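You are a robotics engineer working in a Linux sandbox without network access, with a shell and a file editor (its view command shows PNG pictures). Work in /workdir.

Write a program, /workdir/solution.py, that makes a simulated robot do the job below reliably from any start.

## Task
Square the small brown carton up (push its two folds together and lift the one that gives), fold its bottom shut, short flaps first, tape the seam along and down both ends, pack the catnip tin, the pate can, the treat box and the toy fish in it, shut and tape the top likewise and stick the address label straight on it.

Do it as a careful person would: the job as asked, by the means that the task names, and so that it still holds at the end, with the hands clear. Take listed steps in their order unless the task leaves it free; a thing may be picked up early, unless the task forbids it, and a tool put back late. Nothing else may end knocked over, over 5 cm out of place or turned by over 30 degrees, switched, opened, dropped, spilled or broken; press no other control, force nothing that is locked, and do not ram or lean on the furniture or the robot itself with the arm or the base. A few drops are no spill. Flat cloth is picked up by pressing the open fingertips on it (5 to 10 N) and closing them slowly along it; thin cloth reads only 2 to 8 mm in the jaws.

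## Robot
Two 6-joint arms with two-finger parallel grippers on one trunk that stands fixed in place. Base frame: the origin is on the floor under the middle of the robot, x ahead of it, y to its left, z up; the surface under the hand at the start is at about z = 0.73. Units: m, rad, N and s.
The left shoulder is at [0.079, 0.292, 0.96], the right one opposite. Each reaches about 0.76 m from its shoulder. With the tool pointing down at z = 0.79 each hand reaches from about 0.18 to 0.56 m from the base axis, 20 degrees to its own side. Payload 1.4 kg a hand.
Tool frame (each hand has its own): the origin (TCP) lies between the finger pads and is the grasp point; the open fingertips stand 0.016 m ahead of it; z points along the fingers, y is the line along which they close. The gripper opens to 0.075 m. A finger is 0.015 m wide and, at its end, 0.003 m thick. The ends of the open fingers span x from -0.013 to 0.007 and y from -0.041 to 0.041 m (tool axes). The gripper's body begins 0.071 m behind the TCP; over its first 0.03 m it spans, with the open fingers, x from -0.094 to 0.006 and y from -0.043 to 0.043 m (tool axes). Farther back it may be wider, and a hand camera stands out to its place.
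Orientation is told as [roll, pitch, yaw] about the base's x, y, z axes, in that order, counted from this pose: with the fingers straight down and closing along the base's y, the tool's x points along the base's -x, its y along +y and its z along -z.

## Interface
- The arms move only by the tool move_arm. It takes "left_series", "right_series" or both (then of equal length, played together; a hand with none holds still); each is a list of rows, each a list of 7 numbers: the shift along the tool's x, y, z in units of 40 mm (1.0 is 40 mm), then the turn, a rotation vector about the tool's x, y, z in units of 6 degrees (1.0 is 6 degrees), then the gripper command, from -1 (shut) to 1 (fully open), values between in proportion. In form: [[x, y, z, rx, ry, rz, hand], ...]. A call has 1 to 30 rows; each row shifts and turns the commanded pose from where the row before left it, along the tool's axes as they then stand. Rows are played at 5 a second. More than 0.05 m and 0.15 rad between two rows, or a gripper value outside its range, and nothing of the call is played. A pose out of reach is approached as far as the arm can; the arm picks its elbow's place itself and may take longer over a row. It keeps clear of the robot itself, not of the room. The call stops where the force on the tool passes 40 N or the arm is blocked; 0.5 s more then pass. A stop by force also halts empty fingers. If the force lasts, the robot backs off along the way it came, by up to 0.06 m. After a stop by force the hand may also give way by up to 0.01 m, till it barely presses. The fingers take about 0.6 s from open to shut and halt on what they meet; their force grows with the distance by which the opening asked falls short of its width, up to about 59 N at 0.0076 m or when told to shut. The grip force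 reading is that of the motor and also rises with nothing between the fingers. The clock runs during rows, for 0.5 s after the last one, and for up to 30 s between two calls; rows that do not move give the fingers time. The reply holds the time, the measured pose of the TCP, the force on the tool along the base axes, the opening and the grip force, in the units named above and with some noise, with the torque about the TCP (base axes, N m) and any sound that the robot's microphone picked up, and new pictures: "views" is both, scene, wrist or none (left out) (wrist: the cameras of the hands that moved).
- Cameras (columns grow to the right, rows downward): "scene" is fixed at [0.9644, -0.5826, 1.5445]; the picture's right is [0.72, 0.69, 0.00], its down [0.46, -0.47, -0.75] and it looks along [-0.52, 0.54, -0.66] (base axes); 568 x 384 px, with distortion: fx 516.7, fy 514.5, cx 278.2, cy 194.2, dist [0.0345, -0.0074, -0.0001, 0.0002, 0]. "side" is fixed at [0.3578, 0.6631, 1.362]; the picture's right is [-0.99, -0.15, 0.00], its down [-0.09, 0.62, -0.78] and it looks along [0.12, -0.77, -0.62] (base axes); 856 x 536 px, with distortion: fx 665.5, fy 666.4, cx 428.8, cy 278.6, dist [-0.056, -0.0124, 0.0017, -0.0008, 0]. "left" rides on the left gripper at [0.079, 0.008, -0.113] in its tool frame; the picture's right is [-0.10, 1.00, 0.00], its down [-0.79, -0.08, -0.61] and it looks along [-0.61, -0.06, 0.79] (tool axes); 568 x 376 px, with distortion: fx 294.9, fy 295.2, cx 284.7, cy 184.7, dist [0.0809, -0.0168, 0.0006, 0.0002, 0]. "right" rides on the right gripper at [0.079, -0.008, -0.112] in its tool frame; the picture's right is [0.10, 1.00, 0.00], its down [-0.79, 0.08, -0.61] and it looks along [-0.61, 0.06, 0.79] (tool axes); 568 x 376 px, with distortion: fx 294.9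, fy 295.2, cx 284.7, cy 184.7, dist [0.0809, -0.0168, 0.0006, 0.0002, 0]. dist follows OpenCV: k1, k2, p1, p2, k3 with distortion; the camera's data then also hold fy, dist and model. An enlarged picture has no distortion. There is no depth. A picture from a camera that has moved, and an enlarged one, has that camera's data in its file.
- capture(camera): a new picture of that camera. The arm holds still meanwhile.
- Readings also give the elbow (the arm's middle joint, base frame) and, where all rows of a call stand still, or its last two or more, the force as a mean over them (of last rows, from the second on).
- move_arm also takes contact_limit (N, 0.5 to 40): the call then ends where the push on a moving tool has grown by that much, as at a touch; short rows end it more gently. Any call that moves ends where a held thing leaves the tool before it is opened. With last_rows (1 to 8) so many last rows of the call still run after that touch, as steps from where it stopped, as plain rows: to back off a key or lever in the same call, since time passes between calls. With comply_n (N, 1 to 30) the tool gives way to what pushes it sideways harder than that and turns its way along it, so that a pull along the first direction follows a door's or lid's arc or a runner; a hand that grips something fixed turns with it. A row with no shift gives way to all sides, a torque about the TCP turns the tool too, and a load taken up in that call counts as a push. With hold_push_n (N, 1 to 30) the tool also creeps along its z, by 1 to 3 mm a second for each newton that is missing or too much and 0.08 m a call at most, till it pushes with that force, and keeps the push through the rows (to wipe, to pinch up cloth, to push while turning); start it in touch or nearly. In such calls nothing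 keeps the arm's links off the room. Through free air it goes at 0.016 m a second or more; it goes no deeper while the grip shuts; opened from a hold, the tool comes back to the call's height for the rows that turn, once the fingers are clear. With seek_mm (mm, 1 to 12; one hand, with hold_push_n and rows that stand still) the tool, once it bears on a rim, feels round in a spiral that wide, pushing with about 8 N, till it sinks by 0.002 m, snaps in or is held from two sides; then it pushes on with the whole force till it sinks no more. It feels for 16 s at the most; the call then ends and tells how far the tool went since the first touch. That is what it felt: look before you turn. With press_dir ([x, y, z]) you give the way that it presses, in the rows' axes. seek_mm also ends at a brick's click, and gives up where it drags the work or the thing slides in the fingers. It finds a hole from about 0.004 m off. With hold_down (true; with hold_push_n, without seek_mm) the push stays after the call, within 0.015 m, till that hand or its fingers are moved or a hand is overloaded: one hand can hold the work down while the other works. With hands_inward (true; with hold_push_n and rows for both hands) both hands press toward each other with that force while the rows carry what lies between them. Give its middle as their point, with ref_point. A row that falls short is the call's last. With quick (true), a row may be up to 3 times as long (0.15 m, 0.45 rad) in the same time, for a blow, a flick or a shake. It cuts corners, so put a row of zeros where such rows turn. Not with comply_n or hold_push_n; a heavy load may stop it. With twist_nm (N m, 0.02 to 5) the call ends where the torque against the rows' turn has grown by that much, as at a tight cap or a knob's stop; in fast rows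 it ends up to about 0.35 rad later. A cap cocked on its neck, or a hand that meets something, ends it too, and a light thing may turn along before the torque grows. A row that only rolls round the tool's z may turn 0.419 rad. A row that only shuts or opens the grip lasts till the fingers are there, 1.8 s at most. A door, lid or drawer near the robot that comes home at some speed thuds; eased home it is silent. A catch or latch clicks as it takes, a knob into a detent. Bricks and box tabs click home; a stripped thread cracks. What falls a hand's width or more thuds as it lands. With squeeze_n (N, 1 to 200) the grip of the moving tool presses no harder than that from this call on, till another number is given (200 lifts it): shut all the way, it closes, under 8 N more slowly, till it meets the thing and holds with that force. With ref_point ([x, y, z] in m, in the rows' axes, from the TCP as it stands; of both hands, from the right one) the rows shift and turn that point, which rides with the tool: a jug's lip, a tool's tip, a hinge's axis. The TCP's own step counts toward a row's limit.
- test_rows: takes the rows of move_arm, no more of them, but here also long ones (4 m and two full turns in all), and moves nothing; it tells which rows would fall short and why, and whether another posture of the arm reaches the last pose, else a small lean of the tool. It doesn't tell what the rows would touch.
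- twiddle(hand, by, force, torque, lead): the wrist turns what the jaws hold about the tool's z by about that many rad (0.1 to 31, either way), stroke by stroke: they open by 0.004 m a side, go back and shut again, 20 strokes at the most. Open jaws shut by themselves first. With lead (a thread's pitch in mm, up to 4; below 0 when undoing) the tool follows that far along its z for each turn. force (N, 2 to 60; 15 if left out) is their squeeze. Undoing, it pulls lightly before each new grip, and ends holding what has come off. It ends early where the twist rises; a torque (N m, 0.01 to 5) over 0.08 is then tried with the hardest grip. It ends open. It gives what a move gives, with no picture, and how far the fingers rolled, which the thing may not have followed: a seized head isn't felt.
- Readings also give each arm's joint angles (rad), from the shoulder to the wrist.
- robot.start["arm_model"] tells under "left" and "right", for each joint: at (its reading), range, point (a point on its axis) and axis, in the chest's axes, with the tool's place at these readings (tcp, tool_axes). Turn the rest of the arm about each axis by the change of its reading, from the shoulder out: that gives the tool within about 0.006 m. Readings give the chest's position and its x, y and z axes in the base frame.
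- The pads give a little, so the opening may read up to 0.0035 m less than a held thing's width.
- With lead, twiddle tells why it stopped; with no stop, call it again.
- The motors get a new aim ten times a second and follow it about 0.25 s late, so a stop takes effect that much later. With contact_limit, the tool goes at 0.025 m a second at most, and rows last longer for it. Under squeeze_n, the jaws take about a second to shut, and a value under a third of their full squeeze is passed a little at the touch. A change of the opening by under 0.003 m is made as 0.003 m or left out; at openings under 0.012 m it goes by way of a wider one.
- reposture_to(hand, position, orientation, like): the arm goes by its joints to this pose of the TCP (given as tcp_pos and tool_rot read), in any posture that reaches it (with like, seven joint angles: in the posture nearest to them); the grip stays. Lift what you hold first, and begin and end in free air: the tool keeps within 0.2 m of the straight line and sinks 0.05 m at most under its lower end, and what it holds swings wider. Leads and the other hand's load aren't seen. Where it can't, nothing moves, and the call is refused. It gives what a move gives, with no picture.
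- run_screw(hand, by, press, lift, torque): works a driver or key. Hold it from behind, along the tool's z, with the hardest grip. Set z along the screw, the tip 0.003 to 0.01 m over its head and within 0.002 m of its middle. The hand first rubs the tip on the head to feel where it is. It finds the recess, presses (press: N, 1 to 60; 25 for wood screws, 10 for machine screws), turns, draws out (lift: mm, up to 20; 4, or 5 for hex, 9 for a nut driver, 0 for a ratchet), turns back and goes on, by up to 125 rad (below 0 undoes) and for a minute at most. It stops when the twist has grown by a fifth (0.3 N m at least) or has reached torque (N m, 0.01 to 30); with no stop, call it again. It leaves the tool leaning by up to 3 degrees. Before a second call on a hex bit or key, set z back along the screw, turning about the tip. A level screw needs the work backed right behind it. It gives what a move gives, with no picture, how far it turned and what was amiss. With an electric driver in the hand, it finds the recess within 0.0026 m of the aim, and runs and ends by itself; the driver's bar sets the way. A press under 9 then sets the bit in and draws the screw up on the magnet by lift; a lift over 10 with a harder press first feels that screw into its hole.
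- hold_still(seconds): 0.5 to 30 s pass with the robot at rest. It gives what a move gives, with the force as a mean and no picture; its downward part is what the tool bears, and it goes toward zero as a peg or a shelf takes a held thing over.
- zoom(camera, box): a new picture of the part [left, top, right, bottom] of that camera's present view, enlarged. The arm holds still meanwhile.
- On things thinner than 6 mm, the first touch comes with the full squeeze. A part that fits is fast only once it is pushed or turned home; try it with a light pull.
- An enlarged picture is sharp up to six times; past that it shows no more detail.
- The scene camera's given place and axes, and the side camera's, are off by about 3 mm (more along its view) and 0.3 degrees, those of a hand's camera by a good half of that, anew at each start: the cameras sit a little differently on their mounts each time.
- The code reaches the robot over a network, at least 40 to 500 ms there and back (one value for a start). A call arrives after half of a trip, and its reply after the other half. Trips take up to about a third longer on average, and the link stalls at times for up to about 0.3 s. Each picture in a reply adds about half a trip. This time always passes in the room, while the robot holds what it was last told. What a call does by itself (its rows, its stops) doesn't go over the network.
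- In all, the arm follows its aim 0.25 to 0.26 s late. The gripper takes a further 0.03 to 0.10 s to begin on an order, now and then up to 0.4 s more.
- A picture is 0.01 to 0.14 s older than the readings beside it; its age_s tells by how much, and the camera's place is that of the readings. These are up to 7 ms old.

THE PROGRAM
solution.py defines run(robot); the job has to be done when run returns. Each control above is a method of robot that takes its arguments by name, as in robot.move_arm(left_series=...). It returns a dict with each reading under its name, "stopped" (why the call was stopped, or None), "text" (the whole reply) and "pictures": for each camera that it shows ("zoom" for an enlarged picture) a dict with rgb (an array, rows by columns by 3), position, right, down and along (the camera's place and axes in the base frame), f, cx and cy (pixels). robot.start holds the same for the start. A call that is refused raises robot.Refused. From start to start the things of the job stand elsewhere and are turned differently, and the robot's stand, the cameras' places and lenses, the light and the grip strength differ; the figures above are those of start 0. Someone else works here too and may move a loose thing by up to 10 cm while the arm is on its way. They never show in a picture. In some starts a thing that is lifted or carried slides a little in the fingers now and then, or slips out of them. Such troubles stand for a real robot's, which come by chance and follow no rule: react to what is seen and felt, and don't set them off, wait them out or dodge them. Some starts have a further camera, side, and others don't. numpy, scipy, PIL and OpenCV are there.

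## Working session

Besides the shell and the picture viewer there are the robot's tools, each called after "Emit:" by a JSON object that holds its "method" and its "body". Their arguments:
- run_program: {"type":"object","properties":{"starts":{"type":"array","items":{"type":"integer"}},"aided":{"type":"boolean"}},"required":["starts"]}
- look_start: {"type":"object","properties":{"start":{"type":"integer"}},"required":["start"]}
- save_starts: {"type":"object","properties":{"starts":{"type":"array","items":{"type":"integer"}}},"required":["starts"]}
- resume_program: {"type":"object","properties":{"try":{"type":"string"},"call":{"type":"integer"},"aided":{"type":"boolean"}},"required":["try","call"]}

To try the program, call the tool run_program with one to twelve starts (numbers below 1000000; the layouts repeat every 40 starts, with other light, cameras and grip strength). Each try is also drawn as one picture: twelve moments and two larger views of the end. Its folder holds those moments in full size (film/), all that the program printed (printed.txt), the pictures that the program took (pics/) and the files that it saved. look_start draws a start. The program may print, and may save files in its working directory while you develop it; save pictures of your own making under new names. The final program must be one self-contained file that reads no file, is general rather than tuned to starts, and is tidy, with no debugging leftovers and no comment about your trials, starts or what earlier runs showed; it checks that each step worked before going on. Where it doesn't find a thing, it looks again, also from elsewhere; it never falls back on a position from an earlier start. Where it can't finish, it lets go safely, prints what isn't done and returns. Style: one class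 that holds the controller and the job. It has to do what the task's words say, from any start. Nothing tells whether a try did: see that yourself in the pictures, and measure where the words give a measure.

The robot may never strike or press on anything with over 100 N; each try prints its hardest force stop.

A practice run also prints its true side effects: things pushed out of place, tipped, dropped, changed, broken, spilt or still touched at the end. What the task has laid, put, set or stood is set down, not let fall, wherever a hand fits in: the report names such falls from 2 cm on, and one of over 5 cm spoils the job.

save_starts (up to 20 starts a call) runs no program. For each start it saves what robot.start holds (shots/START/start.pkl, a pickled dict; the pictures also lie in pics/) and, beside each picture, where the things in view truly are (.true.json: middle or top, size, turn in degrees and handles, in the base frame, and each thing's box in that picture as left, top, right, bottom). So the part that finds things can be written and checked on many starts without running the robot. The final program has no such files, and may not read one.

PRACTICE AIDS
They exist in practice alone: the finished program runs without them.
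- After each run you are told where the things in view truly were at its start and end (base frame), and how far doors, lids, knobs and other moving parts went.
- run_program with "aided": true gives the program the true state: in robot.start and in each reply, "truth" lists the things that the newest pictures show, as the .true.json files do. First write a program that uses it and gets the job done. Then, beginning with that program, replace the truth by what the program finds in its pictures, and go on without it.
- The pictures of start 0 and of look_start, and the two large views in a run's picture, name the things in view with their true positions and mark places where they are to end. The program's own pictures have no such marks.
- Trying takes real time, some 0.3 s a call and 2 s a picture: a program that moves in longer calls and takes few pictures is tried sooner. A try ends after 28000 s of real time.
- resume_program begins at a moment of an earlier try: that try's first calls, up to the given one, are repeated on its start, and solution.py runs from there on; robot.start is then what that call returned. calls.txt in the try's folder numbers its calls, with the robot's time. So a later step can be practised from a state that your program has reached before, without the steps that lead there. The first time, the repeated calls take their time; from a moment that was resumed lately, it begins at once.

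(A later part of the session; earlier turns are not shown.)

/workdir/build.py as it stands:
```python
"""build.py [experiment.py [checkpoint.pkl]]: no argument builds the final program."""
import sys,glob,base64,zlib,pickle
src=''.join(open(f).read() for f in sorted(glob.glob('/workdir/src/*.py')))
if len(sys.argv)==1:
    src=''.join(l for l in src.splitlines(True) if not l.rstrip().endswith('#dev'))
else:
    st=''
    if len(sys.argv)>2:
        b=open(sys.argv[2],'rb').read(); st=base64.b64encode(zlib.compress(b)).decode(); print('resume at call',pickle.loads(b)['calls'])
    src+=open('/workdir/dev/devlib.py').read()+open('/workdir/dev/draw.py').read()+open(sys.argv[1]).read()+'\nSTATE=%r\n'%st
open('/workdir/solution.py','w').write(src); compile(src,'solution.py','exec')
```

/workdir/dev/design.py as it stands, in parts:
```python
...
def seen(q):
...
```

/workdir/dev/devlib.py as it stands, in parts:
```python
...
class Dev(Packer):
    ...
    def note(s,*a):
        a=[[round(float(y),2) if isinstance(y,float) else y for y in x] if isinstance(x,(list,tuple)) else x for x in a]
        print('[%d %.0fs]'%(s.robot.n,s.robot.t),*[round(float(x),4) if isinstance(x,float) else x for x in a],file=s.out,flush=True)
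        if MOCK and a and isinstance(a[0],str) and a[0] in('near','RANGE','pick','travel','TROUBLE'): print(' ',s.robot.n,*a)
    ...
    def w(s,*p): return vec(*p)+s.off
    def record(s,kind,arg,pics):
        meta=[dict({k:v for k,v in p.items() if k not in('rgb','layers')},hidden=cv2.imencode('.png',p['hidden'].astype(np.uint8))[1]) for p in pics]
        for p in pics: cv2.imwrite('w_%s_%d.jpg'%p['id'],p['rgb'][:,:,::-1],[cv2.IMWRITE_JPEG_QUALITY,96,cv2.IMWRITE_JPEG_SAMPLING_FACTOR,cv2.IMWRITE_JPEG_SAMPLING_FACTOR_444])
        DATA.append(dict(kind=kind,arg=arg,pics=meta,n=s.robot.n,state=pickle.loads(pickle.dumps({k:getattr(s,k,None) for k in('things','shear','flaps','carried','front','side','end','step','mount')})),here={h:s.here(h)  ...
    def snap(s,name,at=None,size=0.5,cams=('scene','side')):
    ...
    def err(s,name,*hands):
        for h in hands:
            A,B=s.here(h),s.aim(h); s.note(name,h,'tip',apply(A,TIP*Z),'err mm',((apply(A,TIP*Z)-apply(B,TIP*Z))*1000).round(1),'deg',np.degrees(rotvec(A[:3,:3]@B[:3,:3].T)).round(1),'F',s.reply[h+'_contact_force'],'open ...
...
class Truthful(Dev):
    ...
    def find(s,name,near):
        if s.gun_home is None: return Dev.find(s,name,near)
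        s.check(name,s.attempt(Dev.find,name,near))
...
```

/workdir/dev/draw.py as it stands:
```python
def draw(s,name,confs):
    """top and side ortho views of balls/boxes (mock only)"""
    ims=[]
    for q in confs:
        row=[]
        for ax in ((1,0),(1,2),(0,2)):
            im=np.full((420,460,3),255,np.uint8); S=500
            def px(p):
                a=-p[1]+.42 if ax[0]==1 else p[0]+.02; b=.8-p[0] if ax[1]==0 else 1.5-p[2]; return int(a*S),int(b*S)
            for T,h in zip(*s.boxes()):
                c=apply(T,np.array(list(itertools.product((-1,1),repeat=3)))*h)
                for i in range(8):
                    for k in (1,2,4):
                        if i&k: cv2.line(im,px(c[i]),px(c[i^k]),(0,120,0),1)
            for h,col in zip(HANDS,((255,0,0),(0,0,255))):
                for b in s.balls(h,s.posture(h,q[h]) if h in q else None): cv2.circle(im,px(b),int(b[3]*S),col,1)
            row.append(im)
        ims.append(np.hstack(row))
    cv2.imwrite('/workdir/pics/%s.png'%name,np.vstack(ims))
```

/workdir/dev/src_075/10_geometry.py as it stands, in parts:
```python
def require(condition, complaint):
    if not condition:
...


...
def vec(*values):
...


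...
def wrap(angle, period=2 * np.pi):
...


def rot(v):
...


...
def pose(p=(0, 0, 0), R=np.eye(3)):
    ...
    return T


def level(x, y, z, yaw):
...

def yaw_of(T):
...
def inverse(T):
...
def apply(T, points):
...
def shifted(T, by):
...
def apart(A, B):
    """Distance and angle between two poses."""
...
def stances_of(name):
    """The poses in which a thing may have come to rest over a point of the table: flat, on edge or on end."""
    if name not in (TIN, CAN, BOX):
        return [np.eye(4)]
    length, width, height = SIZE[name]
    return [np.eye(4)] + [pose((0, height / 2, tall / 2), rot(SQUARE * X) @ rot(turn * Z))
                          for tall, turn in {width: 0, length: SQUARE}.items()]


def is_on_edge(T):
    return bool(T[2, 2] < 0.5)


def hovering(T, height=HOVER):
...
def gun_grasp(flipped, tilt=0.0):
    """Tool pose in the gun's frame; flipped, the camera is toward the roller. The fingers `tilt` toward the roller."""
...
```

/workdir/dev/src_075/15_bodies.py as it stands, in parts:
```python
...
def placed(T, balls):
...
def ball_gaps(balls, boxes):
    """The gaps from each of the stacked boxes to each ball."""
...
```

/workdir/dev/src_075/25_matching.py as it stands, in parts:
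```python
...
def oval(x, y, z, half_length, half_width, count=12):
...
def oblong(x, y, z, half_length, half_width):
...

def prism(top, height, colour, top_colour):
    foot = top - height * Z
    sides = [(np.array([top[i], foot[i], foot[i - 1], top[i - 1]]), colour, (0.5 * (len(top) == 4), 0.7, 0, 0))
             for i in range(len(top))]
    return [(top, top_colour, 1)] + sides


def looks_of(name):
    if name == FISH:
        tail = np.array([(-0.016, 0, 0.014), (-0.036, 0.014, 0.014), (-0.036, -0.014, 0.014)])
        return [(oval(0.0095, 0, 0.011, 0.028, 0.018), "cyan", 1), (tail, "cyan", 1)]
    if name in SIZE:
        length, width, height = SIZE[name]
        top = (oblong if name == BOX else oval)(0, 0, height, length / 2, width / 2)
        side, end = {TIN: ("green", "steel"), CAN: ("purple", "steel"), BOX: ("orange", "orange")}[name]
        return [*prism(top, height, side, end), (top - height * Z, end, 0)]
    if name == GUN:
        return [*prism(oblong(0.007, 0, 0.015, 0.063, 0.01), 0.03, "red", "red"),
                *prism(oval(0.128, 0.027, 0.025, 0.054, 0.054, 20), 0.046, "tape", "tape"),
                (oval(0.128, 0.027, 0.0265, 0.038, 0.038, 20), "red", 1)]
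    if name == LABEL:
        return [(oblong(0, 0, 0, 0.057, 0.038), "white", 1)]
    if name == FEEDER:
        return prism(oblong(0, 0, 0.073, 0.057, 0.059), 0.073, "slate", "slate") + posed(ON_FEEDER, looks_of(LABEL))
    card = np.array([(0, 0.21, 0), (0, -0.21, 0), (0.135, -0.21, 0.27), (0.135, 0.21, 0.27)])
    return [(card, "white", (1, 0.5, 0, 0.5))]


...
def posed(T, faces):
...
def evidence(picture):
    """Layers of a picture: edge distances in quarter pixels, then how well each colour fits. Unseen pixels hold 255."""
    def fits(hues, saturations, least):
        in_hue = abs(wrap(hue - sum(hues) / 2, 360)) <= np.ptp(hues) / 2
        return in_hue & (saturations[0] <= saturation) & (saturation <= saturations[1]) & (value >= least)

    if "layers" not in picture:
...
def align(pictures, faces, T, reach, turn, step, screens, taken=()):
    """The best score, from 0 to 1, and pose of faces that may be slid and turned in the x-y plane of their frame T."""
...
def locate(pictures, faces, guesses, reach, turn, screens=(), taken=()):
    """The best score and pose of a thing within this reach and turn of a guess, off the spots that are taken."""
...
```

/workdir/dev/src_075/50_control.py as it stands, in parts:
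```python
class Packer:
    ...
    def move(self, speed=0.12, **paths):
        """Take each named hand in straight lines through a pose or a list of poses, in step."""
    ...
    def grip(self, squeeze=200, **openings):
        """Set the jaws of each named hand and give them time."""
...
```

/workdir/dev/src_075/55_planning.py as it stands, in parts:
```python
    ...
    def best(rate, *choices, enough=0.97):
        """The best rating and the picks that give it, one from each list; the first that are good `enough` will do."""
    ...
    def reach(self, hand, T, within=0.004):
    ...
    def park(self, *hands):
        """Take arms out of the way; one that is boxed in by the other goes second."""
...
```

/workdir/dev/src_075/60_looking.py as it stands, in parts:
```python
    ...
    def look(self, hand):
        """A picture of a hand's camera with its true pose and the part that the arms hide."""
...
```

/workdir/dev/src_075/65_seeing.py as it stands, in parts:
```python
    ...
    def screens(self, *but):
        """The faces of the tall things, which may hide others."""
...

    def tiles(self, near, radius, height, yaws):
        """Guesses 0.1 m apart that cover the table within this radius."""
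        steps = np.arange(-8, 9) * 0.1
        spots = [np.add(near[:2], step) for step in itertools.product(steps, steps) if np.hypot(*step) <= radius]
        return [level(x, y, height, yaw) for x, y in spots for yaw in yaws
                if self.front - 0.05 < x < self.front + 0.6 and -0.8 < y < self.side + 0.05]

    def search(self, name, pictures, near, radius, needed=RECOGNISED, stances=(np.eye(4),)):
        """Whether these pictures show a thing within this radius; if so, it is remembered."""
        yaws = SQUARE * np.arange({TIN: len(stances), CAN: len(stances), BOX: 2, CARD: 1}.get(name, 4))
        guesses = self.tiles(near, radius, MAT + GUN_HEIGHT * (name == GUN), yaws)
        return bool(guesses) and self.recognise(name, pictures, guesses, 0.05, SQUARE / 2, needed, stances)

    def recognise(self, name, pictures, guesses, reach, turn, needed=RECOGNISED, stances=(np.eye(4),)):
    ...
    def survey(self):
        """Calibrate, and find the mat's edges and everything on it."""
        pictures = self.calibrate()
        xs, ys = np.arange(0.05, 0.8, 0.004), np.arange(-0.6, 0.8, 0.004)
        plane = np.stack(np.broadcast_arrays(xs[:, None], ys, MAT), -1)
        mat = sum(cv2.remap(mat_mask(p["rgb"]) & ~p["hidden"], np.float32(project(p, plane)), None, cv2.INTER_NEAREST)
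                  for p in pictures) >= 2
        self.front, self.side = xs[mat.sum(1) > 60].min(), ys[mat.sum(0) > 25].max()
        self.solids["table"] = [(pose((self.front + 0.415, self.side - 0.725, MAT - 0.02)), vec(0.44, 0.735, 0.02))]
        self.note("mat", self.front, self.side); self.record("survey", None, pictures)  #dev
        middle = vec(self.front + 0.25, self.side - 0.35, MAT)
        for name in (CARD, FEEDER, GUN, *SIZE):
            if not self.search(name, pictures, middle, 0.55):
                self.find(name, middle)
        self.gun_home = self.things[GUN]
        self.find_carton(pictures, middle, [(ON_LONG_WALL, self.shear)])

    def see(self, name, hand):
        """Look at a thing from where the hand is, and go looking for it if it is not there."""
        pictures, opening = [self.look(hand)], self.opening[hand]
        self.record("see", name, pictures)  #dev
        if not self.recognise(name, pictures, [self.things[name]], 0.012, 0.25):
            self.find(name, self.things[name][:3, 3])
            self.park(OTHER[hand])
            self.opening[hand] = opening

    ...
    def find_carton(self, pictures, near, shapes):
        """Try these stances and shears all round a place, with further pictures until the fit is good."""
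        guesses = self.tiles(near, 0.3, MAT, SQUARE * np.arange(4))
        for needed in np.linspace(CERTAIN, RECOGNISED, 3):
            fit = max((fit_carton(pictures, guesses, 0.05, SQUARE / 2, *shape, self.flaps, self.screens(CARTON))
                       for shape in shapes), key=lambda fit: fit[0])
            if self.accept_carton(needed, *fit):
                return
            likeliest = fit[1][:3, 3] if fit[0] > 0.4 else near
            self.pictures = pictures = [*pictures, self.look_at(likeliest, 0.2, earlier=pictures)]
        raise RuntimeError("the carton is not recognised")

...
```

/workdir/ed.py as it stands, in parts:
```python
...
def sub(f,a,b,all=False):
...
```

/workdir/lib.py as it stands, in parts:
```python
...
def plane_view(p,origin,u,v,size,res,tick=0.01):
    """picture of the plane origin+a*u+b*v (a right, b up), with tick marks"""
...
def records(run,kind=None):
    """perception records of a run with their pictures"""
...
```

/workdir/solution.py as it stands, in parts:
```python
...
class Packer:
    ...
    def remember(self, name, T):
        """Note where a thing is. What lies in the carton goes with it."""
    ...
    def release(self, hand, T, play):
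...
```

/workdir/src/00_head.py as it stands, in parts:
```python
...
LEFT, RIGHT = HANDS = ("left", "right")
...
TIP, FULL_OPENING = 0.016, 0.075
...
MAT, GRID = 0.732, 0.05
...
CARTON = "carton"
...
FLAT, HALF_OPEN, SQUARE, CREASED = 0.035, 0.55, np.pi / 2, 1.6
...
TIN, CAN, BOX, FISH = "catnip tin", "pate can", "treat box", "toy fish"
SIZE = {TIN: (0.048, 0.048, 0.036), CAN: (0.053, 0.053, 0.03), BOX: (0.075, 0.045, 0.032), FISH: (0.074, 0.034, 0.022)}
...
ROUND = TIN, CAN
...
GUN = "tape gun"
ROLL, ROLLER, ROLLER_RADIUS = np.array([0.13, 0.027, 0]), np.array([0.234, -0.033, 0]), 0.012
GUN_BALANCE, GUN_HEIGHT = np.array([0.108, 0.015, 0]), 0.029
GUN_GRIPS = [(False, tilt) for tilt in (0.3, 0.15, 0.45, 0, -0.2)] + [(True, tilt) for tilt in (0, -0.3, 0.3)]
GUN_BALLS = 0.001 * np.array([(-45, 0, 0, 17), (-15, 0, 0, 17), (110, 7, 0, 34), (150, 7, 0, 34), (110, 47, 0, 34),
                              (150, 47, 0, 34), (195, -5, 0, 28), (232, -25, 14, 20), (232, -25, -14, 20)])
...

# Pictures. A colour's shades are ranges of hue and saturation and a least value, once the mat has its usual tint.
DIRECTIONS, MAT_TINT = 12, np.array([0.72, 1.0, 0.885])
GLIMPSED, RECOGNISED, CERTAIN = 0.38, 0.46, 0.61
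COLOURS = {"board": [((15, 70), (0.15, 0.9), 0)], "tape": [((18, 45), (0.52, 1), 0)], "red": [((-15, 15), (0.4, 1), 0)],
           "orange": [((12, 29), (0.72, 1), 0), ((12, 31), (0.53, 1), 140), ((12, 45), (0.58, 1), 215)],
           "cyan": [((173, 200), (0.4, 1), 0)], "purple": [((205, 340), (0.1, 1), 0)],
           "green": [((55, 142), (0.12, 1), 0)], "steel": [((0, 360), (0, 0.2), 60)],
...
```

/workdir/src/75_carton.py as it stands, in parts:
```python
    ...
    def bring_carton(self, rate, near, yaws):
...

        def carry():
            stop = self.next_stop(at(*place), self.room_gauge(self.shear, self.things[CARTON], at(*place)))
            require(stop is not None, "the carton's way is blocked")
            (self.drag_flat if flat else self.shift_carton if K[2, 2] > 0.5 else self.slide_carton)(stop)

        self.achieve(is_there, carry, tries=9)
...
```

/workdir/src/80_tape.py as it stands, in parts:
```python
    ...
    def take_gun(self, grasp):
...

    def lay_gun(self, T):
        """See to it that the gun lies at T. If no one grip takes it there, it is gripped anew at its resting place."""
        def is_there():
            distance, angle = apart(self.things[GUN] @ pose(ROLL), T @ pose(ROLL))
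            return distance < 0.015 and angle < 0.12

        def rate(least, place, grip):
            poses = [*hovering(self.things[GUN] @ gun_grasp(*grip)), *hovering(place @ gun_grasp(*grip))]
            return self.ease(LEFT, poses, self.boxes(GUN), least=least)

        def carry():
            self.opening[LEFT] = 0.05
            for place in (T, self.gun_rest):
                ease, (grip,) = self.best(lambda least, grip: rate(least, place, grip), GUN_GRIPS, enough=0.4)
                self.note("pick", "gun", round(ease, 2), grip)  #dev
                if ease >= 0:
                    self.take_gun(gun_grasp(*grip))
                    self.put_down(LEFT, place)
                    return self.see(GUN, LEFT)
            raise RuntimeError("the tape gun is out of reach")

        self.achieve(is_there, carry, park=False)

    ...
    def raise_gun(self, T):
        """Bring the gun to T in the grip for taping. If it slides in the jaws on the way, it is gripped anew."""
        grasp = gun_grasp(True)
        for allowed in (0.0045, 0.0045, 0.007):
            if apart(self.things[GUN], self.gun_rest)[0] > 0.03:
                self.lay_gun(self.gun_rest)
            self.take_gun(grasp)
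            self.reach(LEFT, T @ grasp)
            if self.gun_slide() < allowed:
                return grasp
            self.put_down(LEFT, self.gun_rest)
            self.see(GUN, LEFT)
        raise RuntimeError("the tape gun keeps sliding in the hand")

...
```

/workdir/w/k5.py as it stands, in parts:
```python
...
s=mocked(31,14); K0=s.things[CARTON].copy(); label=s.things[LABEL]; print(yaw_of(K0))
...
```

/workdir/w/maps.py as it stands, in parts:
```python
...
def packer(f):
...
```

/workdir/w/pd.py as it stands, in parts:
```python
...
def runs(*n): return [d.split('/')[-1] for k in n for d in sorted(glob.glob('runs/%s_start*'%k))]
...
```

View /workdir/pics/m.png

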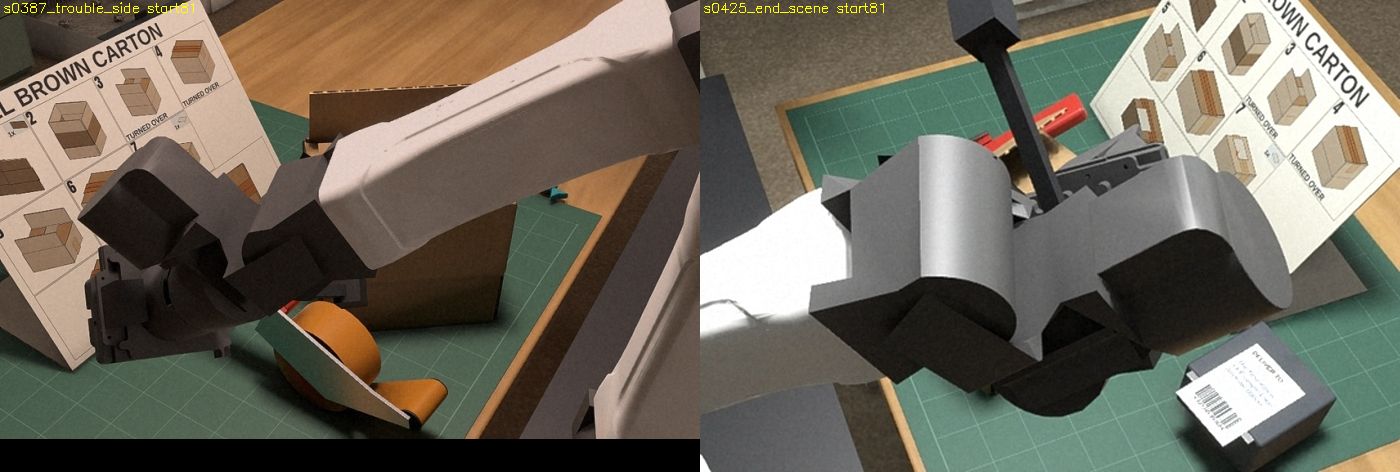

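```bash
cd /workdir && while pgrep -f w/g9.py >/dev/null; do sleep 5; done; cat w/g9.txt
```

```text
find in survey 071_start53 45
find in survey 071_start53 47
find in survey 075_start105 44
find in survey 075_start105 47
survey 48 (0, 0) true 0.36(071:53@42) 0.39(075:93@42) 0.39(075:105@42) 0.49(075:77@42) 0.51(070:51@42) | false 0.46(071:159@42) 0.45(075:76@42) 0.44(073:175@42) 0.40(070:151@42)
survey 48 (60, 210) true 0.45(075:105@42) 0.48(071:53@42) 0.51(075:93@42) 0.52(070:51@42) 0.55(075:77@42) | false 0.46(071:159@42) 0.45(075:76@42) 0.44(073:175@42) 0.42(073:64@42)
survey 48 (110, 210) true 0.51(075:105@42) 0.52(070:51@42) 0.56(071:53@42) 0.58(073:91@42) 0.60(075:93@42) | false 0.46(071:159@42) 0.45(075:76@42) 0.44(073:64@42) 0.44(073:175@42)
see 98 (0, 0) true 0.13(075:76@69) 0.14(073:175@475) 0.17(075:105@96) 0.50(075:105@469) 0.52(071:53@464) | false 0.57(071:75@77) 0.56(073:69@90) 0.56(075:76@69) 0.53(075:86@103)
see 98 (60, 210) true 0.13(075:76@69) 0.16(073:175@475) 0.17(075:105@96) 0.52(071:53@464) 0.55(075:105@469) | false 0.57(071:75@77) 0.56(073:69@90) 0.56(075:76@69) 0.53(075:86@103)
see 98 (110, 210) true 0.13(075:76@69) 0.17(075:105@96) 0.18(073:175@475) 0.53(071:53@464) 0.57(070:57@432) | false 0.57(073:69@90) 0.57(071:75@77) 0.56(075:76@69) 0.53(075:86@103)
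find 19 (0, 0) true 0.00(071:53@45) 0.05(075:93@47) 0.06(071:53@47) 0.07(075:93@45) 0.26(070:57@446) | false 0.49(075:105@98) 0.46(071:48@103) 0.46(075:76@71) 0.45(073:91@120)
find 19 (60, 210) true 0.00(071:53@45) 0.19(071:53@47) 0.20(075:93@47) 0.21(075:93@45) 0.32(075:105@44) | false 0.49(075:105@98) 0.46(075:76@71) 0.46(071:48@103) 0.46(073:91@120)
find 19 (110, 210) true 0.00(071:53@45) 0.24(071:53@47) 0.25(075:93@47) 0.27(075:93@45) 0.32(075:105@44) | false 0.49(075:105@98) 0.48(075:76@71) 0.47(073:91@120) 0.46(071:48@103)
```

```bash
cd /workdir && cat ed.py && python3 - <<'EOF'
from ed import *
sub('25','''    def fits(hues, saturations, least):
        in_hue = abs(wrap(hue - sum(hues) / 2, 360)) <= np.ptp(hues) / 2
        return in_hue & (saturations[0] <= saturation) & (saturation <= saturations[1]) & (value >= least)
''','''    def fits(hues, saturations, least, worth=1):
        in_hue = abs(wrap(hue - sum(hues) / 2, 360)) <= np.ptp(hues) / 2
        return worth * (in_hue & (saturations[0] <= saturation) & (saturation <= saturations[1]) & (value >= least))
''')
sub('00','''# Pictures. A colour's shades are ranges of hue and saturation and a least value, once the mat has its usual tint.
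''','''# Pictures. A colour's shades are ranges of hue and saturation and a least value, once the mat has its usual tint.
# The pale shade that a glossy top takes on under a lamp counts only in part.
''')
sub('00','''((12, 45), (0.58, 1), 215)],
''','''((12, 45), (0.58, 1), 215),
                      ((12, 55), (0, 1), 205, 0.45)],
''')
EOF
python3 - <<'EOF'
import glob,re,collections
S=collections.defaultdict(list)
for f in sorted(glob.glob('/workdir/runs/07*/notes.txt')):
    run=f.split('/')[-2].replace('_start',':'); survey=True; seen=set()
    for l in open(f):
        if 'DONE survey' in l: survey=False
        m=re.match(r'\[(\d+) \d+s\] see ([a-z ]+) ([\d.]+) ',l)
        if m and m[2]!='grip':
            k='survey' if m[2] not in seen and survey else 'later'; seen.add(m[2])
            S[k,m[2]].append((float(m[3]),run+'@'+m[1]))
for k in sorted(S):
    L=sorted(S[k])
    if k[0]=='later': L=[x for x in L if .3<x[0] and not x[1].startswith(('075:92','075:93','074'))]
    print(k,len(L),'med',L[len(L)//2][0],' '.join('%.2f(%s)'%x for x in L[:7]))
EOF
```

```text
"""from ed import *: sub(file, old, new), cut(file, from_text, to_text, new)"""
import glob
def F(f): return f if '/' in f else glob.glob('/workdir/src/%s*.py'%f)[0]
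def sub(f,a,b,all=False):
    f=F(f); s=open(f).read(); assert s.count(a)==1 or (all and a in s),(f,s.count(a),a); open(f,'w').write(s.replace(a,b))
def cut(f,a,b,new):
    f=F(f); s=open(f).read(); i=s.index(a); j=s.index(b,i+1) if b else len(s); open(f,'w').write(s[:i]+new+s[j:])
('later', 'address label') 124 med 0.86 0.68(075:98@713) 0.70(073:103@720) 0.71(075:76@766) 0.72(073:141@773) 0.73(071:191@829) 0.73(071:75@779) 0.74(071:191@822)
('later', 'carton') 1296 med 0.75 0.54(070:81@335) 0.61(070:51@812) 0.61(070:51@812) 0.62(070:51@805) 0.62(071:108@743) 0.63(070:135@848) 0.63(070:51@747)
('later', 'catnip tin') 98 med 0.71 0.54(070:44@92) 0.57(071:191@89) 0.58(075:86@85) 0.62(075:86@73) 0.63(075:76@87) 0.64(071:84@92) 0.65(073:103@86)
('later', 'pate can') 93 med 0.72 0.56(070:101@62) 0.57(073:141@59) 0.59(070:106@59) 0.62(071:146@57) 0.64(071:84@556) 0.65(070:135@124) 0.65(073:141@546)
('later', 'tape gun') 295 med 0.65 0.32(070:151@361) 0.45(075:98@200) 0.47(075:98@706) 0.49(070:44@221) 0.49(075:77@217) 0.50(071:121@238) 0.50(073:100@234)
('later', 'toy fish') 91 med 0.73 0.57(070:106@90) 0.58(071:146@87) 0.59(075:88@76) 0.61(071:48@74) 0.63(073:80@84) 0.63(075:98@72) 0.64(070:49@85)
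('later', 'treat box') 110 med 0.69 0.33(071:53@45) 0.36(075:105@47) 0.48(070:57@448) 0.49(071:53@57) 0.50(075:105@469) 0.54(071:53@464) 0.54(075:77@454)
('survey', 'address label') 4 med 0.86 0.81(074:11@321) 0.83(074:20@261) 0.86(074:80@260) 0.89(074:34@212)
('survey', 'carton') 51 med 0.78 0.73(070:51@42) 0.73(073:100@42) 0.73(075:120@42) 0.74(071:46@42) 0.74(074:11@42) 0.75(070:106@42) 0.75(070:135@42)
('survey', 'catnip tin') 52 med 0.73 0.65(075:76@42) 0.67(070:106@42) 0.67(075:98@42) 0.68(070:135@42) 0.70(073:175@42) 0.70(075:105@42) 0.70(075:92@42)
('survey', 'instruction card') 52 med 0.74 0.66(075:96@42) 0.68(070:106@42) 0.68(071:146@42) 0.69(071:159@42) 0.69(073:103@42) 0.69(073:175@42) 0.69(073:91@42)
('survey', 'label feeder') 52 med 0.76 0.68(073:69@42) 0.68(073:70@42) 0.70(073:80@42) 0.71(074:80@42) 0.72(070:49@42) 0.72(071:108@42) 0.72(071:87@42)
('survey', 'pate can') 52 med 0.7 0.60(075:94@42) 0.62(075:76@42) 0.63(071:53@42) 0.64(073:74@42) 0.65(070:106@42) 0.65(070:57@42) 0.65(073:70@42)
('survey', 'tape gun') 52 med 0.78 0.71(070:106@42) 0.74(070:135@42) 0.74(075:105@42) 0.76(071:146@42) 0.76(071:191@42) 0.76(074:11@42) 0.76(075:96@42)
('survey', 'toy fish') 51 med 0.77 0.69(070:106@42) 0.70(070:119@42) 0.72(071:159@42) 0.72(075:94@42) 0.73(070:135@42) 0.73(070:49@42) 0.73(070:51@42)
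('survey', 'treat box') 52 med 0.66 0.35(071:53@42) 0.39(075:93@42) 0.41(075:105@42) 0.49(074:11@42) 0.49(075:77@42) 0.54(075:86@42) 0.55(071:87@42)
```

```bash
cd /workdir && cat > w/u1.py <<'EOF'
from w.pd import *
R=records('075_start92','find'); r=R[2]; s=packer(r); P=r['pics']
flip=pose(R=rot(np.pi*X))
F=[*prism(oblong(0.007,0,0.015,0.063,0.01),0.03,"red","red"),*prism(oval(0.128,-0.027,0.021,0.054,0.054,20),0.046,"tape","tape")]
sc,T=locate(P,F,s.tiles(vec(.45,.2),.15,MAT+GUN_HEIGHT,SQUARE*np.arange(4)),.05,SQUARE/2,s.screens(GUN)); print(sc,T[:3,3],np.degrees(yaw_of(T)))
G=T@flip; ims=[]
for p in P:
    print(p['id'],apply(inverse(G),p['pose'][:3,3]))
    ims.append(plane_view(p,apply(G,-.029*Z),G[:3,0],G[:3,1],(-.07,.27,-.06,.1),.0004))
cv2.imwrite('pics/m.png',np.vstack(ims)); pickle.dump(G,open('w/g92.pkl','wb'))
EOF
./r w/u1.py
```

```text
0.34502867249434443 [0.55  0.113 0.761] 152.07416597997127
('left', 29) [ 0.379  0.243 -0.307]
('left', 30) [ 0.203 -0.009 -0.389]
('right', 27) [ 0.07  -0.429 -0.253]
```

View /workdir/pics/m.png

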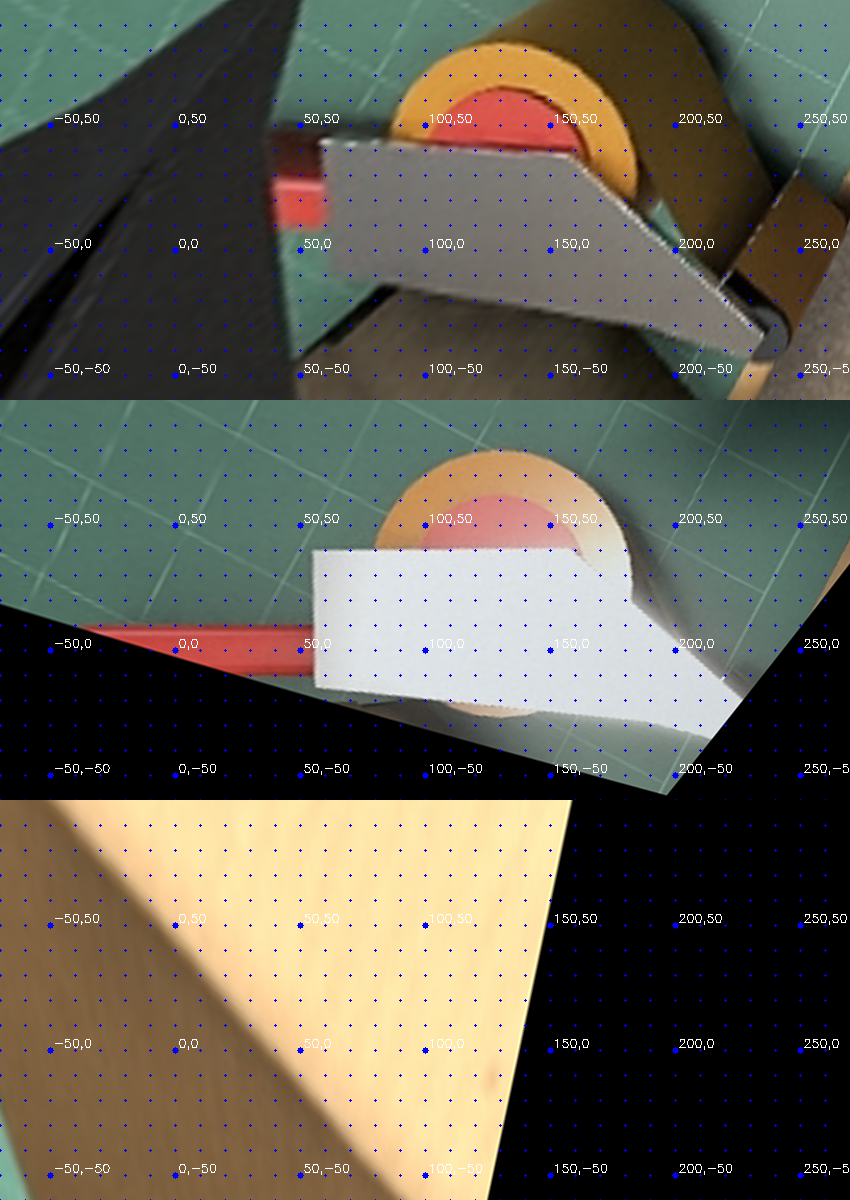

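```bash
cd /workdir && cp -r src dev/src_075b && python3 - <<'EOF'
from ed import *
sub('25','''    return [(top, top_colour, 1)] + sides
''','''    return [(top, end_colour, 1), *sides, (foot, end_colour, 0)]
''')
sub('25','def prism(top, height, colour, top_colour):','def prism(top, height, colour, end_colour):')
sub('25','''        side, end = {TIN: ("green", "steel"), CAN: ("purple", "steel"), BOX: ("orange", "orange")}[name]
        return [*prism(top, height, side, end), (top - height * Z, end, 0)]
''','''        side, end = {TIN: ("green", "steel"), CAN: ("purple", "steel"), BOX: ("orange", "orange")}[name]
        return prism(top, height, side, end)
''')
sub('25','''        return [*prism(oblong(0.007, 0, 0.015, 0.063, 0.01), 0.03, "red", "red"),
                *prism(oval(0.128, 0.027, 0.025, 0.054, 0.054, 20), 0.046, "tape", "tape"),
                (oval(0.128, 0.027, 0.0265, 0.038, 0.038, 20), "red", 1)]
''','''        plate = 0.001 * np.array([(55, 40, -27), (55, -15, -27), (240, -36, -27), (156, 40, -27)])
        return [*prism(oblong(0.007, 0, 0.015, 0.063, 0.01), 0.03, "red", "red"), (plate, "steel", 1),
                *prism(oval(0.128, 0.027, 0.025, 0.054, 0.054, 20), 0.046, "tape", "tape"),
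                *((oval(0.128, 0.027, z, 0.038, 0.038, 20), "red", 1) for z in (0.0265, -0.0235))]
''')
EOF
cat > w/g10.py <<'EOF'
"""gun scores with and without its underside"""
from w.pd import *
import sys,multiprocessing as mp
NEW=looks_of(GUN); OLD=[f for f in NEW[:-1] if f[1]!='steel']
def one(run):
    out=[]
    for r in records(run,'see grip'):
        if r['kind']=='see' and r['arg']!=GUN: continue
        s=packer(r); P=r['pics']
        if r['kind']=='see':
            (a,A),(b,B)=(locate(P,f,[s.things[GUN]],.012,.25,s.screens(GUN)) for f in (OLD,NEW)); d=apart(A,B)[0]
        else:
            (a,A),(b,B)=(max((align(P,f,r['arg']@pose(x*X),0,0,.001,())[0],x) for x in np.linspace(-.02,.02,41)) for f in (OLD,NEW)); d=B-A
        out.append((r['kind'],run+'@%d'%r['n'],a,b,d))
    return out
with mp.Pool(2) as P: O=sum(P.map(one,runs(*sys.argv[1].split()),1),[])
for k in ('see','grip'):
    L=np.array([o[2:] for o in O if o[0]==k and o[2]>.25]); print(k,len(L),np.percentile(L*(1,1,1000),(0,3,10,50,90,97,100),axis=0).T.round(2))
EOF
time ./r w/g10.py "073 075"
```

```text
see 134 [[0.45 0.49 0.55 0.63 0.7  0.71 0.71]
 [0.41 0.45 0.49 0.57 0.63 0.65 0.66]
 [0.   0.   0.   0.07 0.98 1.21 3.14]]
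grip 43 [[ 0.37  0.4   0.41  0.45  0.49  0.5   0.5 ]
 [ 0.32  0.34  0.37  0.4   0.43  0.44  0.45]
 [-1.   -1.    0.    0.    0.    0.    1.  ]]
real	0m44.904s
user	1m16.760s
sys	0m0.864s
```

```bash
cd /workdir && python3 - <<'EOF'
from ed import *
sub('25','def looks_of(name):','def looks_of(name, upturned=False):')
sub('25','''        plate = 0.001 * np.array([(55, 40, -27), (55, -15, -27), (240, -36, -27), (156, 40, -27)])
        return [*prism(oblong(0.007, 0, 0.015, 0.063, 0.01), 0.03, "red", "red"), (plate, "steel", 1),
                *prism(oval(0.128, 0.027, 0.025, 0.054, 0.054, 20), 0.046, "tape", "tape"),
                *((oval(0.128, 0.027, z, 0.038, 0.038, 20), "red", 1) for z in (0.0265, -0.0235))]
''','''        hub = oval(0.128, 0.027, -0.0235 if upturned else 0.0265, 0.038, 0.038, 20), "red", 1
        plate = 0.001 * np.array([(55, 40, -27), (55, -15, -27), (240, -36, -27), (156, 40, -27)]), "steel", 1
        return [*prism(oblong(0.007, 0, 0.015, 0.063, 0.01), 0.03, "red", "red"),
                *prism(oval(0.128, 0.027, 0.025, 0.054, 0.054, 20), 0.046, "tape", "tape"), hub] + [plate] * upturned
''')
sub('10','''    """The poses in which a thing may have come to rest over a point of the table: flat, on edge or on end."""
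    if name not in (TIN, CAN, BOX):
''','''    """The poses in which a thing may have come to rest over a point of the table, the usual one first."""
    if name == GUN:
        return [gun_stance(*angles) for angles in ((0, 0), (np.pi, 0), (SQUARE, -0.12), (-SQUARE, -0.38))]
    if name not in (TIN, CAN, BOX):
''')
sub('10','''def is_on_edge(T):
    return bool(T[2, 2] < 0.5)
''','''def gun_stance(roll, pitch=0.0):
    """The gun's pose over a point of the table as it touches the table at these angles."""
    R = rot(pitch * Y) @ rot(roll * X)
    return pose(-(GUN_RIM @ R[2]).min() * Z, R)


def is_tipped(T):
    return bool(T[2, 2] < 0.5)


def is_upturned(T):
    return bool(T[2, 2] < -0.5)
''')
for f in ('65','70'): sub(f,'is_on_edge','is_tipped',all=True)
sub('00','''GUN_BALANCE, GUN_HEIGHT = np.array([0.108, 0.015, 0]), 0.029
''','''GUN_BALANCE, GUN_HEIGHT = np.array([0.108, 0.015, 0]), 0.029
GUN_RIM = np.array([(x, y, z) for x, y in ((0.118, 0.081), (0.234, -0.045)) for z in (-GUN_HEIGHT, GUN_HEIGHT)])
''')
sub('65','''    def search(self, name, pictures, near, radius, needed=RECOGNISED, stances=(np.eye(4),)):
''','''    def search(self, name, pictures, near, radius, needed, stances):
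''')
sub('65','''    def tiles(self, near, radius, height, yaws):''','''    def tiles(self, near, radius, yaws):''')
sub('65','level(x, y, height, yaw) for x, y in spots','level(x, y, MAT, yaw) for x, y in spots')
sub('65','self.tiles(near, radius, MAT + GUN_HEIGHT * (name == GUN), yaws)','self.tiles(near, radius, yaws)')
sub('65','self.tiles(near, 0.3, MAT, SQUARE * np.arange(4))','self.tiles(near, 0.3, SQUARE * np.arange(4))')
sub('65','self.search(name, pictures, middle, 0.55):','self.search(name, pictures, middle, 0.55, RECOGNISED, stances_of(name)[:1]):')
sub('65','''            faces, turns = posed(stance, looks_of(name)), name not in ROUND or is_tipped(stance)
''','''            faces, turns = posed(stance, looks_of(name, is_upturned(stance))), name not in ROUND or is_tipped(stance)
''')
sub('65','''        pictures, opening = [self.look(hand)], self.opening[hand]
        self.record("see", name, pictures)  #dev
        if not self.recognise(name, pictures, [self.things[name]], 0.012, 0.25):
            self.find(name, self.things[name][:3, 3])
''','''        pictures, opening, T = [self.look(hand)], self.opening[hand], self.things[name]
        self.record("see", name, pictures)  #dev
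        guess = level(*T[:3, 3], yaw_of(T))
        if not self.recognise(name, pictures, [guess], 0.012, 0.25, RECOGNISED, [inverse(guess) @ T]):
            self.find(name, T[:3, 3])
''')
EOF
grep -n "self.search(\|self.tiles(\|is_on_edge" src/* dev/devlib.py dev/f1.py; sed -n 40,47p src/10_geometry.py
cat > w/u2.py <<'EOF'
from w.pd import *
import sys,time
for run in sys.argv[1:]:
  R=[r for r in records(run,'find') if r['arg']==GUN][:8]
  for r in R:
    s=packer(r); P=r['pics']; near=s.things[GUN][:3,3]; t=time.time()
    print(run,r['n'],len(P),near[:2],end=' ')
    for S in stances_of(GUN):
        a,T=locate(P,posed(S,looks_of(GUN,is_upturned(S))),s.tiles(near,.15 if len(P)==1 else .3,SQUARE*np.arange(4)),.05,SQUARE/2,s.screens(GUN)); print('| %.2f'%a,T[:2,3],round(np.degrees(yaw_of(T))),end=' ')
    print('%.0fs'%(time.time()-t))
    if len(P)>=3: break
EOF
./r w/u2.py 075_start92 069_start79 069_start60 070_start151 075_start98; ./r <(echo "from lib import *
for S in stances_of(GUN): print(S[:3,3])") 2>&1 | tail -4
```

```text
src/65_seeing.py:22:        guesses = self.tiles(near, radius, yaws)
src/65_seeing.py:53:            if not self.search(name, pictures, middle, 0.55, RECOGNISED, stances_of(name)[:1]):
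src/65_seeing.py:80:            if self.search(name, pictures, spot, 0.15 if len(pictures) == 1 else 0.3, needed, stances_of(name)):
src/65_seeing.py:120:        guesses = self.tiles(near, 0.3, SQUARE * np.arange(4))
def level(x, y, z, yaw):
    return pose((x, y, z), rot(yaw * Z))


def yaw_of(T):
    return np.arctan2(T[1, 0], T[0, 0])


075_start92 313 1 [0.465 0.28 ] | 0.39 [0.563 0.133] 139 | 0.62 [0.553 0.118] 155 | 0.32 [0.341 0.417] -88 | 0.28 [0.342 0.155] 89 4s
075_start92 316 2 [0.465 0.28 ] | 0.36 [0.456 0.066] 81 | 0.65 [0.551 0.113] 152 | 0.27 [0.335 0.416] -91 | 0.25 [0.524 0.123] -30 11s
075_start92 318 3 [0.465 0.28 ] | 0.36 [0.456 0.066] 81 | 0.65 [0.551 0.113] 152 | 0.27 [0.335 0.416] -91 | 0.20 [0.309 0.411] -83 13s
069_start79 791 1 [0.465 0.435] | 0.77 [0.533 0.473] -117 | 0.43 [0.627 0.311] 176 | 0.42 [0.535 0.464] -112 | 0.42 [0.531 0.472] -119 5s
069_start60 809 1 [0.303 0.457] | 0.67 [0.271 0.482] -50 | 0.38 [0.467 0.31 ] 147 | 0.38 [0.275 0.488] -53 | 0.35 [0.266 0.495] 133 3s
070_start151 361 1 [0.152 0.579] | 0.26 [0.312 0.465] 84 | 0.26 [0.257 0.605] -175 | 0.26 [0.201 0.631] -45 | 0.29 [0.196 0.636] -44 3s
070_start151 364 2 [0.152 0.579] | 0.17 [0.082 0.64 ] 98 | 0.29 [0.283 0.653] 97 | 0.18 [0.094 0.502] 121 | 0.19 [0.145 0.607] 137 7s
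070_start151 367 3 [0.152 0.579] | 0.17 [0.082 0.64 ] 98 | 0.29 [0.283 0.653] 97 | 0.18 [0.094 0.502] 121 | 0.19 [0.145 0.607] 137 10s
075_start98 203 1 [0.32  0.262] | 0.78 [0.319 0.262] 6 | 0.29 [0.33  0.366] -16 | 0.40 [0.322 0.265] 4 | 0.36 [0.319 0.261] 6 4s
[0.    0.    0.029]
[0.    0.    0.029]
[0.    0.    0.017]
[0.    0.    0.031]
```

```bash
cd /workdir && python3 - <<'EOF'
from ed import *
sub('80','''    def lay_gun(self, T):
''','''    def right_gun(self):
        """Take a gun that has fallen onto its back or edge, turn it about its handle and let it sink onto its next side."""
        T, boxes, others = self.things[GUN], self.boxes(GUN), self.boxes("table", GUN)
        roll = -np.pi if is_upturned(T) else np.sign(T[2, 1]) * SQUARE
        stance = gun_stance(-SQUARE if is_upturned(T) else 0.3 * roll)
        spots = sorted(itertools.product(self.front + np.arange(0.1, 0.45, 0.04), self.side - np.arange(0.08, 0.7, 0.04)),
                       key=lambda spot: norm(T[:2, 3] - spot))
        self.opening[LEFT] = FULL_OPENING

        def rate(least, grasp, spot, yaw):
            flat = level(*spot, MAT, yaw) @ gun_stance(0)
            down, balls = level(*spot, MAT, yaw) @ stance @ grasp, placed(flat, GUN_BALLS * (1, 0, 1, 1))
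            ease = self.ease(LEFT, [down, down @ pose(-0.045 * Z), flat @ gun_grasp(False)], boxes, least=least)
            if ease <= least:
                return ease
            room = min(ball_gaps(balls, others).min(), balls[:, 0].min() - self.front, self.side - balls[:, 1].max())
            return min(ease, room / 0.1 - 0.3, self.ease(LEFT, hovering(T @ grasp), boxes))

        grasps = [pose(0.03 * X, rot(-roll * X) @ gun_grasp(*grip)[:3, :3]) for grip in GUN_GRIPS]
        ease, (grasp, spot, yaw) = self.best(rate, grasps, spots, np.arange(0, 6.2, 0.4), enough=0.4)
        self.note("pick", "right gun", round(ease, 2), vec(*spot), yaw, [np.allclose(g, grasp) for g in grasps].index(True))  #dev
        require(ease >= 0, "the tape gun has fallen over where it cannot be righted")
        self.take_gun(grasp)
        place = level(*spot, MAT, yaw) @ stance
        self.reach(LEFT, shifted(place @ grasp, 0.03 * Z))
        self.move(0.04, left=shifted(place @ grasp, 0.002 * Z))
        self.snap("leant", place[:3, 3], .4, ("scene",)); self.err("leant", LEFT)  #dev
        self.release(LEFT, place, 0.025)
        self.grip(left=FULL_OPENING)
        self.move(0.03, left=place @ grasp @ pose(-0.045 * Z))
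        self.snap("sunk", place[:3, 3], .4, ("scene",))  #dev
        self.find(GUN, apply(place, GUN_BALANCE))

    def lay_gun(self, T):
''')
sub('80','''        def carry():
            self.opening[LEFT] = 0.05
''','''        def carry():
            if is_tipped(self.things[GUN]):
                return self.right_gun()
            self.opening[LEFT] = 0.05
''')
sub('80','''            if apart(self.things[GUN], self.gun_rest)[0] > 0.03:
''','''            if apart(self.things[GUN], self.gun_rest)[0] > 0.03 or is_tipped(self.things[GUN]):
''')
EOF
cat mock.py | head -120; cat mockall.sh
```

```text
"""Kinematic stand-in for smoke tests: python3 mock.py [start]"""
import sys,os,runpy,copy
from kin import *
import geo
class Mock:
    class Refused(Exception): pass
    def __init__(s,n):
        s.start=geo.start(n); L=geo.pickle.load(open('/workdir/w/layouts.pkl','rb'))[n]; s.start['layout']=L; s.truth=list(L['truth'].values()); s.start['truth']=s.truth
        s.T={h:read_pose(s.start,h) for h in SIDES}; s.g={h:1 for h in SIDES}; s.t=0; s.n=0
    def reply(s,pics=()):
        s.n+=1
        r={'stopped':None,'text':'','time':s.t,'truth':s.truth,'pictures':{c:dict(s.start['pictures'][c if c!='zoom' else 'scene']) for c in pics}}
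        for h in SIDES:
            T=s.T[h]; q=ik(h,T); g=SIGN[h]
            r.update({h+'_tcp_pos':T[:3,3].tolist(),h+'_tool_rot':Rotation.from_matrix(T[:3,:3]@DOWN).as_euler('xyz').tolist(),h+'_contact_force':[0,0,0],h+'_torque':[0,0,0],h+'_opening':(s.g[h]+1)*.0375,h+'_grasp_force':0,h+'_joint angles':[-g*q[0],q[1],0,q[2],q[3],np.pi/2+g*q[4],-g*q[5]]})
        return r
    def move_arm(s,left_series=None,right_series=None,views=None,**k):
        if left_series and right_series: assert len(left_series)==len(right_series)
        for h,S in zip(SIDES,(left_series,right_series)):
            if S is None: continue
            assert 1<=len(S)<=30; worst=9
            for r in S:
                r=np.array(r); m=3 if k.get('quick') else 1
                assert np.linalg.norm(r[:3])*.04<=.05*m and np.linalg.norm(r[3:6])*np.radians(6)<=.15*m and abs(r[6])<=1,r
                s.T[h]=s.T[h]@pose(r[:3]*.04,rot(r[3:6]*np.radians(6))); s.g[h]=r[6]
                q=ik(h,s.T[h])
                if margin(q)<worst: worst,wq,wp=margin(q),q,s.T[h][:3,3]
            if worst<0: print('  mock: call',s.n+1,h,'out of range',wq.round(2),wp.round(3))
        s.t+=len(left_series or right_series)*.2+.7
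        return s.reply([h for h,S in zip(SIDES,(left_series,right_series)) if S and views in('wrist','both')]+(['scene'] if views in('scene','both') else []))
    def reposture_to(s,hand,position,orientation,**k): s.T[hand]=pose(position,Rotation.from_euler("xyz",orientation).as_matrix()@DOWN); return s.reply()
    def hold_still(s,seconds): s.t+=seconds; return s.reply()
    def capture(s,camera): return {'pictures':s.reply([camera])['pictures'],'truth':s.truth}
    def zoom(s,camera,box): return {'pictures':s.reply(['zoom'])['pictures'],'truth':s.truth}
if __name__=='__main__':
    m=Mock(int(sys.argv[1]) if len(sys.argv)>1 else 0); d='/tmp/mock'+''.join(sys.argv[1:2]); os.makedirs(d,exist_ok=True); os.chdir(d)
    G=runpy.run_path('/workdir/solution.py'); G.get('Packer',Mock).fit_arms=lambda s,x: setattr(s,'grid_shift',np.zeros(3))
    if G.get('STATE'): m.T=G['pickle'].loads(G['zlib'].decompress(G['base64'].b64decode(G['STATE'])))['command']
    G['run'](m); print('mock ok',m.n,'calls',round(m.t),'s')
#!/bin/sh
# mockall.sh layouts...: problems of the kinematic smoke test
echo "$@" | tr ' ' '\n' | OMP_NUM_THREADS=1 OPENBLAS_NUM_THREADS=1 xargs -P2 -I{} sh -c 'timeout 250 python3 -u mock.py {} > /tmp/mock_{}.txt 2>&1'
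for n in "$@"; do awk -v n=$n '/^[a-z_]+$/{s=$0} /TROUBLE|RANGE|near|room -/{ $1=""; if(!seen[$0]++ && c[s]++<2) print n, s, $0} /^mock ok/{ok=1} END{if(!ok) print n, s, "unfinished"}' /tmp/mock_$n.txt; done | sed 's/np.float64//g; s/ require <.*//' | cut -c1-130
```

```bash
cd /workdir && cat > dev/e42.py <<'EOF'
def experiment(s):
    import time
    s.watch=(); s.step=0; s.survey(); s.step=1
    for i,n in enumerate(SIZE): s.remember(n,level(.3+.08*i,-.5,MAT,0))
    s.shear=SQUARE; s.flaps[0]=(.8,1.6,.8,1.6); s.remember(CARTON,level(.41,.04,MAT+.127,.4))
    s.see=s.find=lambda *a:None
    for k in (1,1,1,2,3):
        while True:
            T=level(RNG.uniform(.2,.6),RNG.uniform(.1,.6),MAT,RNG.uniform(0,6.3))@stances_of(GUN)[k]; B=placed(T,GUN_BALLS)
            if ball_gaps(B,s.boxes('table',GUN)).min()>.01 and B[:,0].min()>s.front and B[:,1].max()<s.side: break
        s.remember(GUN,T); t=time.time(); print(k,T[:2,3],round(yaw_of(T),1),end=' ')
        try: s.right_gun()
        except RuntimeError as e: print(e); s.carried={}
        s.park(LEFT); print('   %.0fs'%(time.time()-t))
EOF
python3 build.py dev/e42.py; for n in 0 12; do OMP_NUM_THREADS=1 python3 mock.py $n > /tmp/m$n.txt 2>&1 & done; wait; cat /tmp/m0.txt /tmp/m12.txt | cut -c1-150
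```

```text
1 [0.592 0.12 ] 2.0   3 pick right gun -0.76 [0.546 0.352] 5.2 4
the tape gun has fallen over where it cannot be righted
   9s
1 [0.383 0.192] 1.2   3 pick right gun -0.52 [0.626 0.232] 4.0 0
the tape gun has fallen over where it cannot be righted
   9s
1 [0.425 0.205] 0.9   3 pick right gun -0.52 [0.626 0.232] 4.0 0
the tape gun has fallen over where it cannot be righted
   8s
2 [0.34  0.385] -1.5   3 pick right gun 0.4 [0.426 0.272] 0.4 0
  7 near {'left tape gun': 1}
  8 near {'left tape gun': 1}
   10s
3 [0.488 0.216] -2.7   21 pick right gun 0.05 [0.546 0.352] 4.800000000000001 6
  27 travel left room -0.0031160516652552483
   12s
mock ok 36 calls 77 s
1 [0.466 0.43 ] -2.2   3 pick right gun 0.09 [0.598 0.408] 4.4 7
   11s
1 [0.479 0.267] 1.9   21 pick right gun 0.34 [0.478 0.448] 6.0 3
  36 travel left room -0.00420363871279953
   11s
1 [0.432 0.463] -1.5   38 pick right gun 0.34 [0.478 0.448] 6.0 3
  53 travel left room -0.00420363871279953
   10s
2 [0.521 0.37 ] 0.4   55 pick right gun 0.57 [0.518 0.328] 0.4 0
   1s
3 [0.558 0.195] 2.9   71 pick right gun -3.45 [0.558 0.208] 3.6 6
the tape gun has fallen over where it cannot be righted
   15s
mock ok 71 calls 150 s
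```

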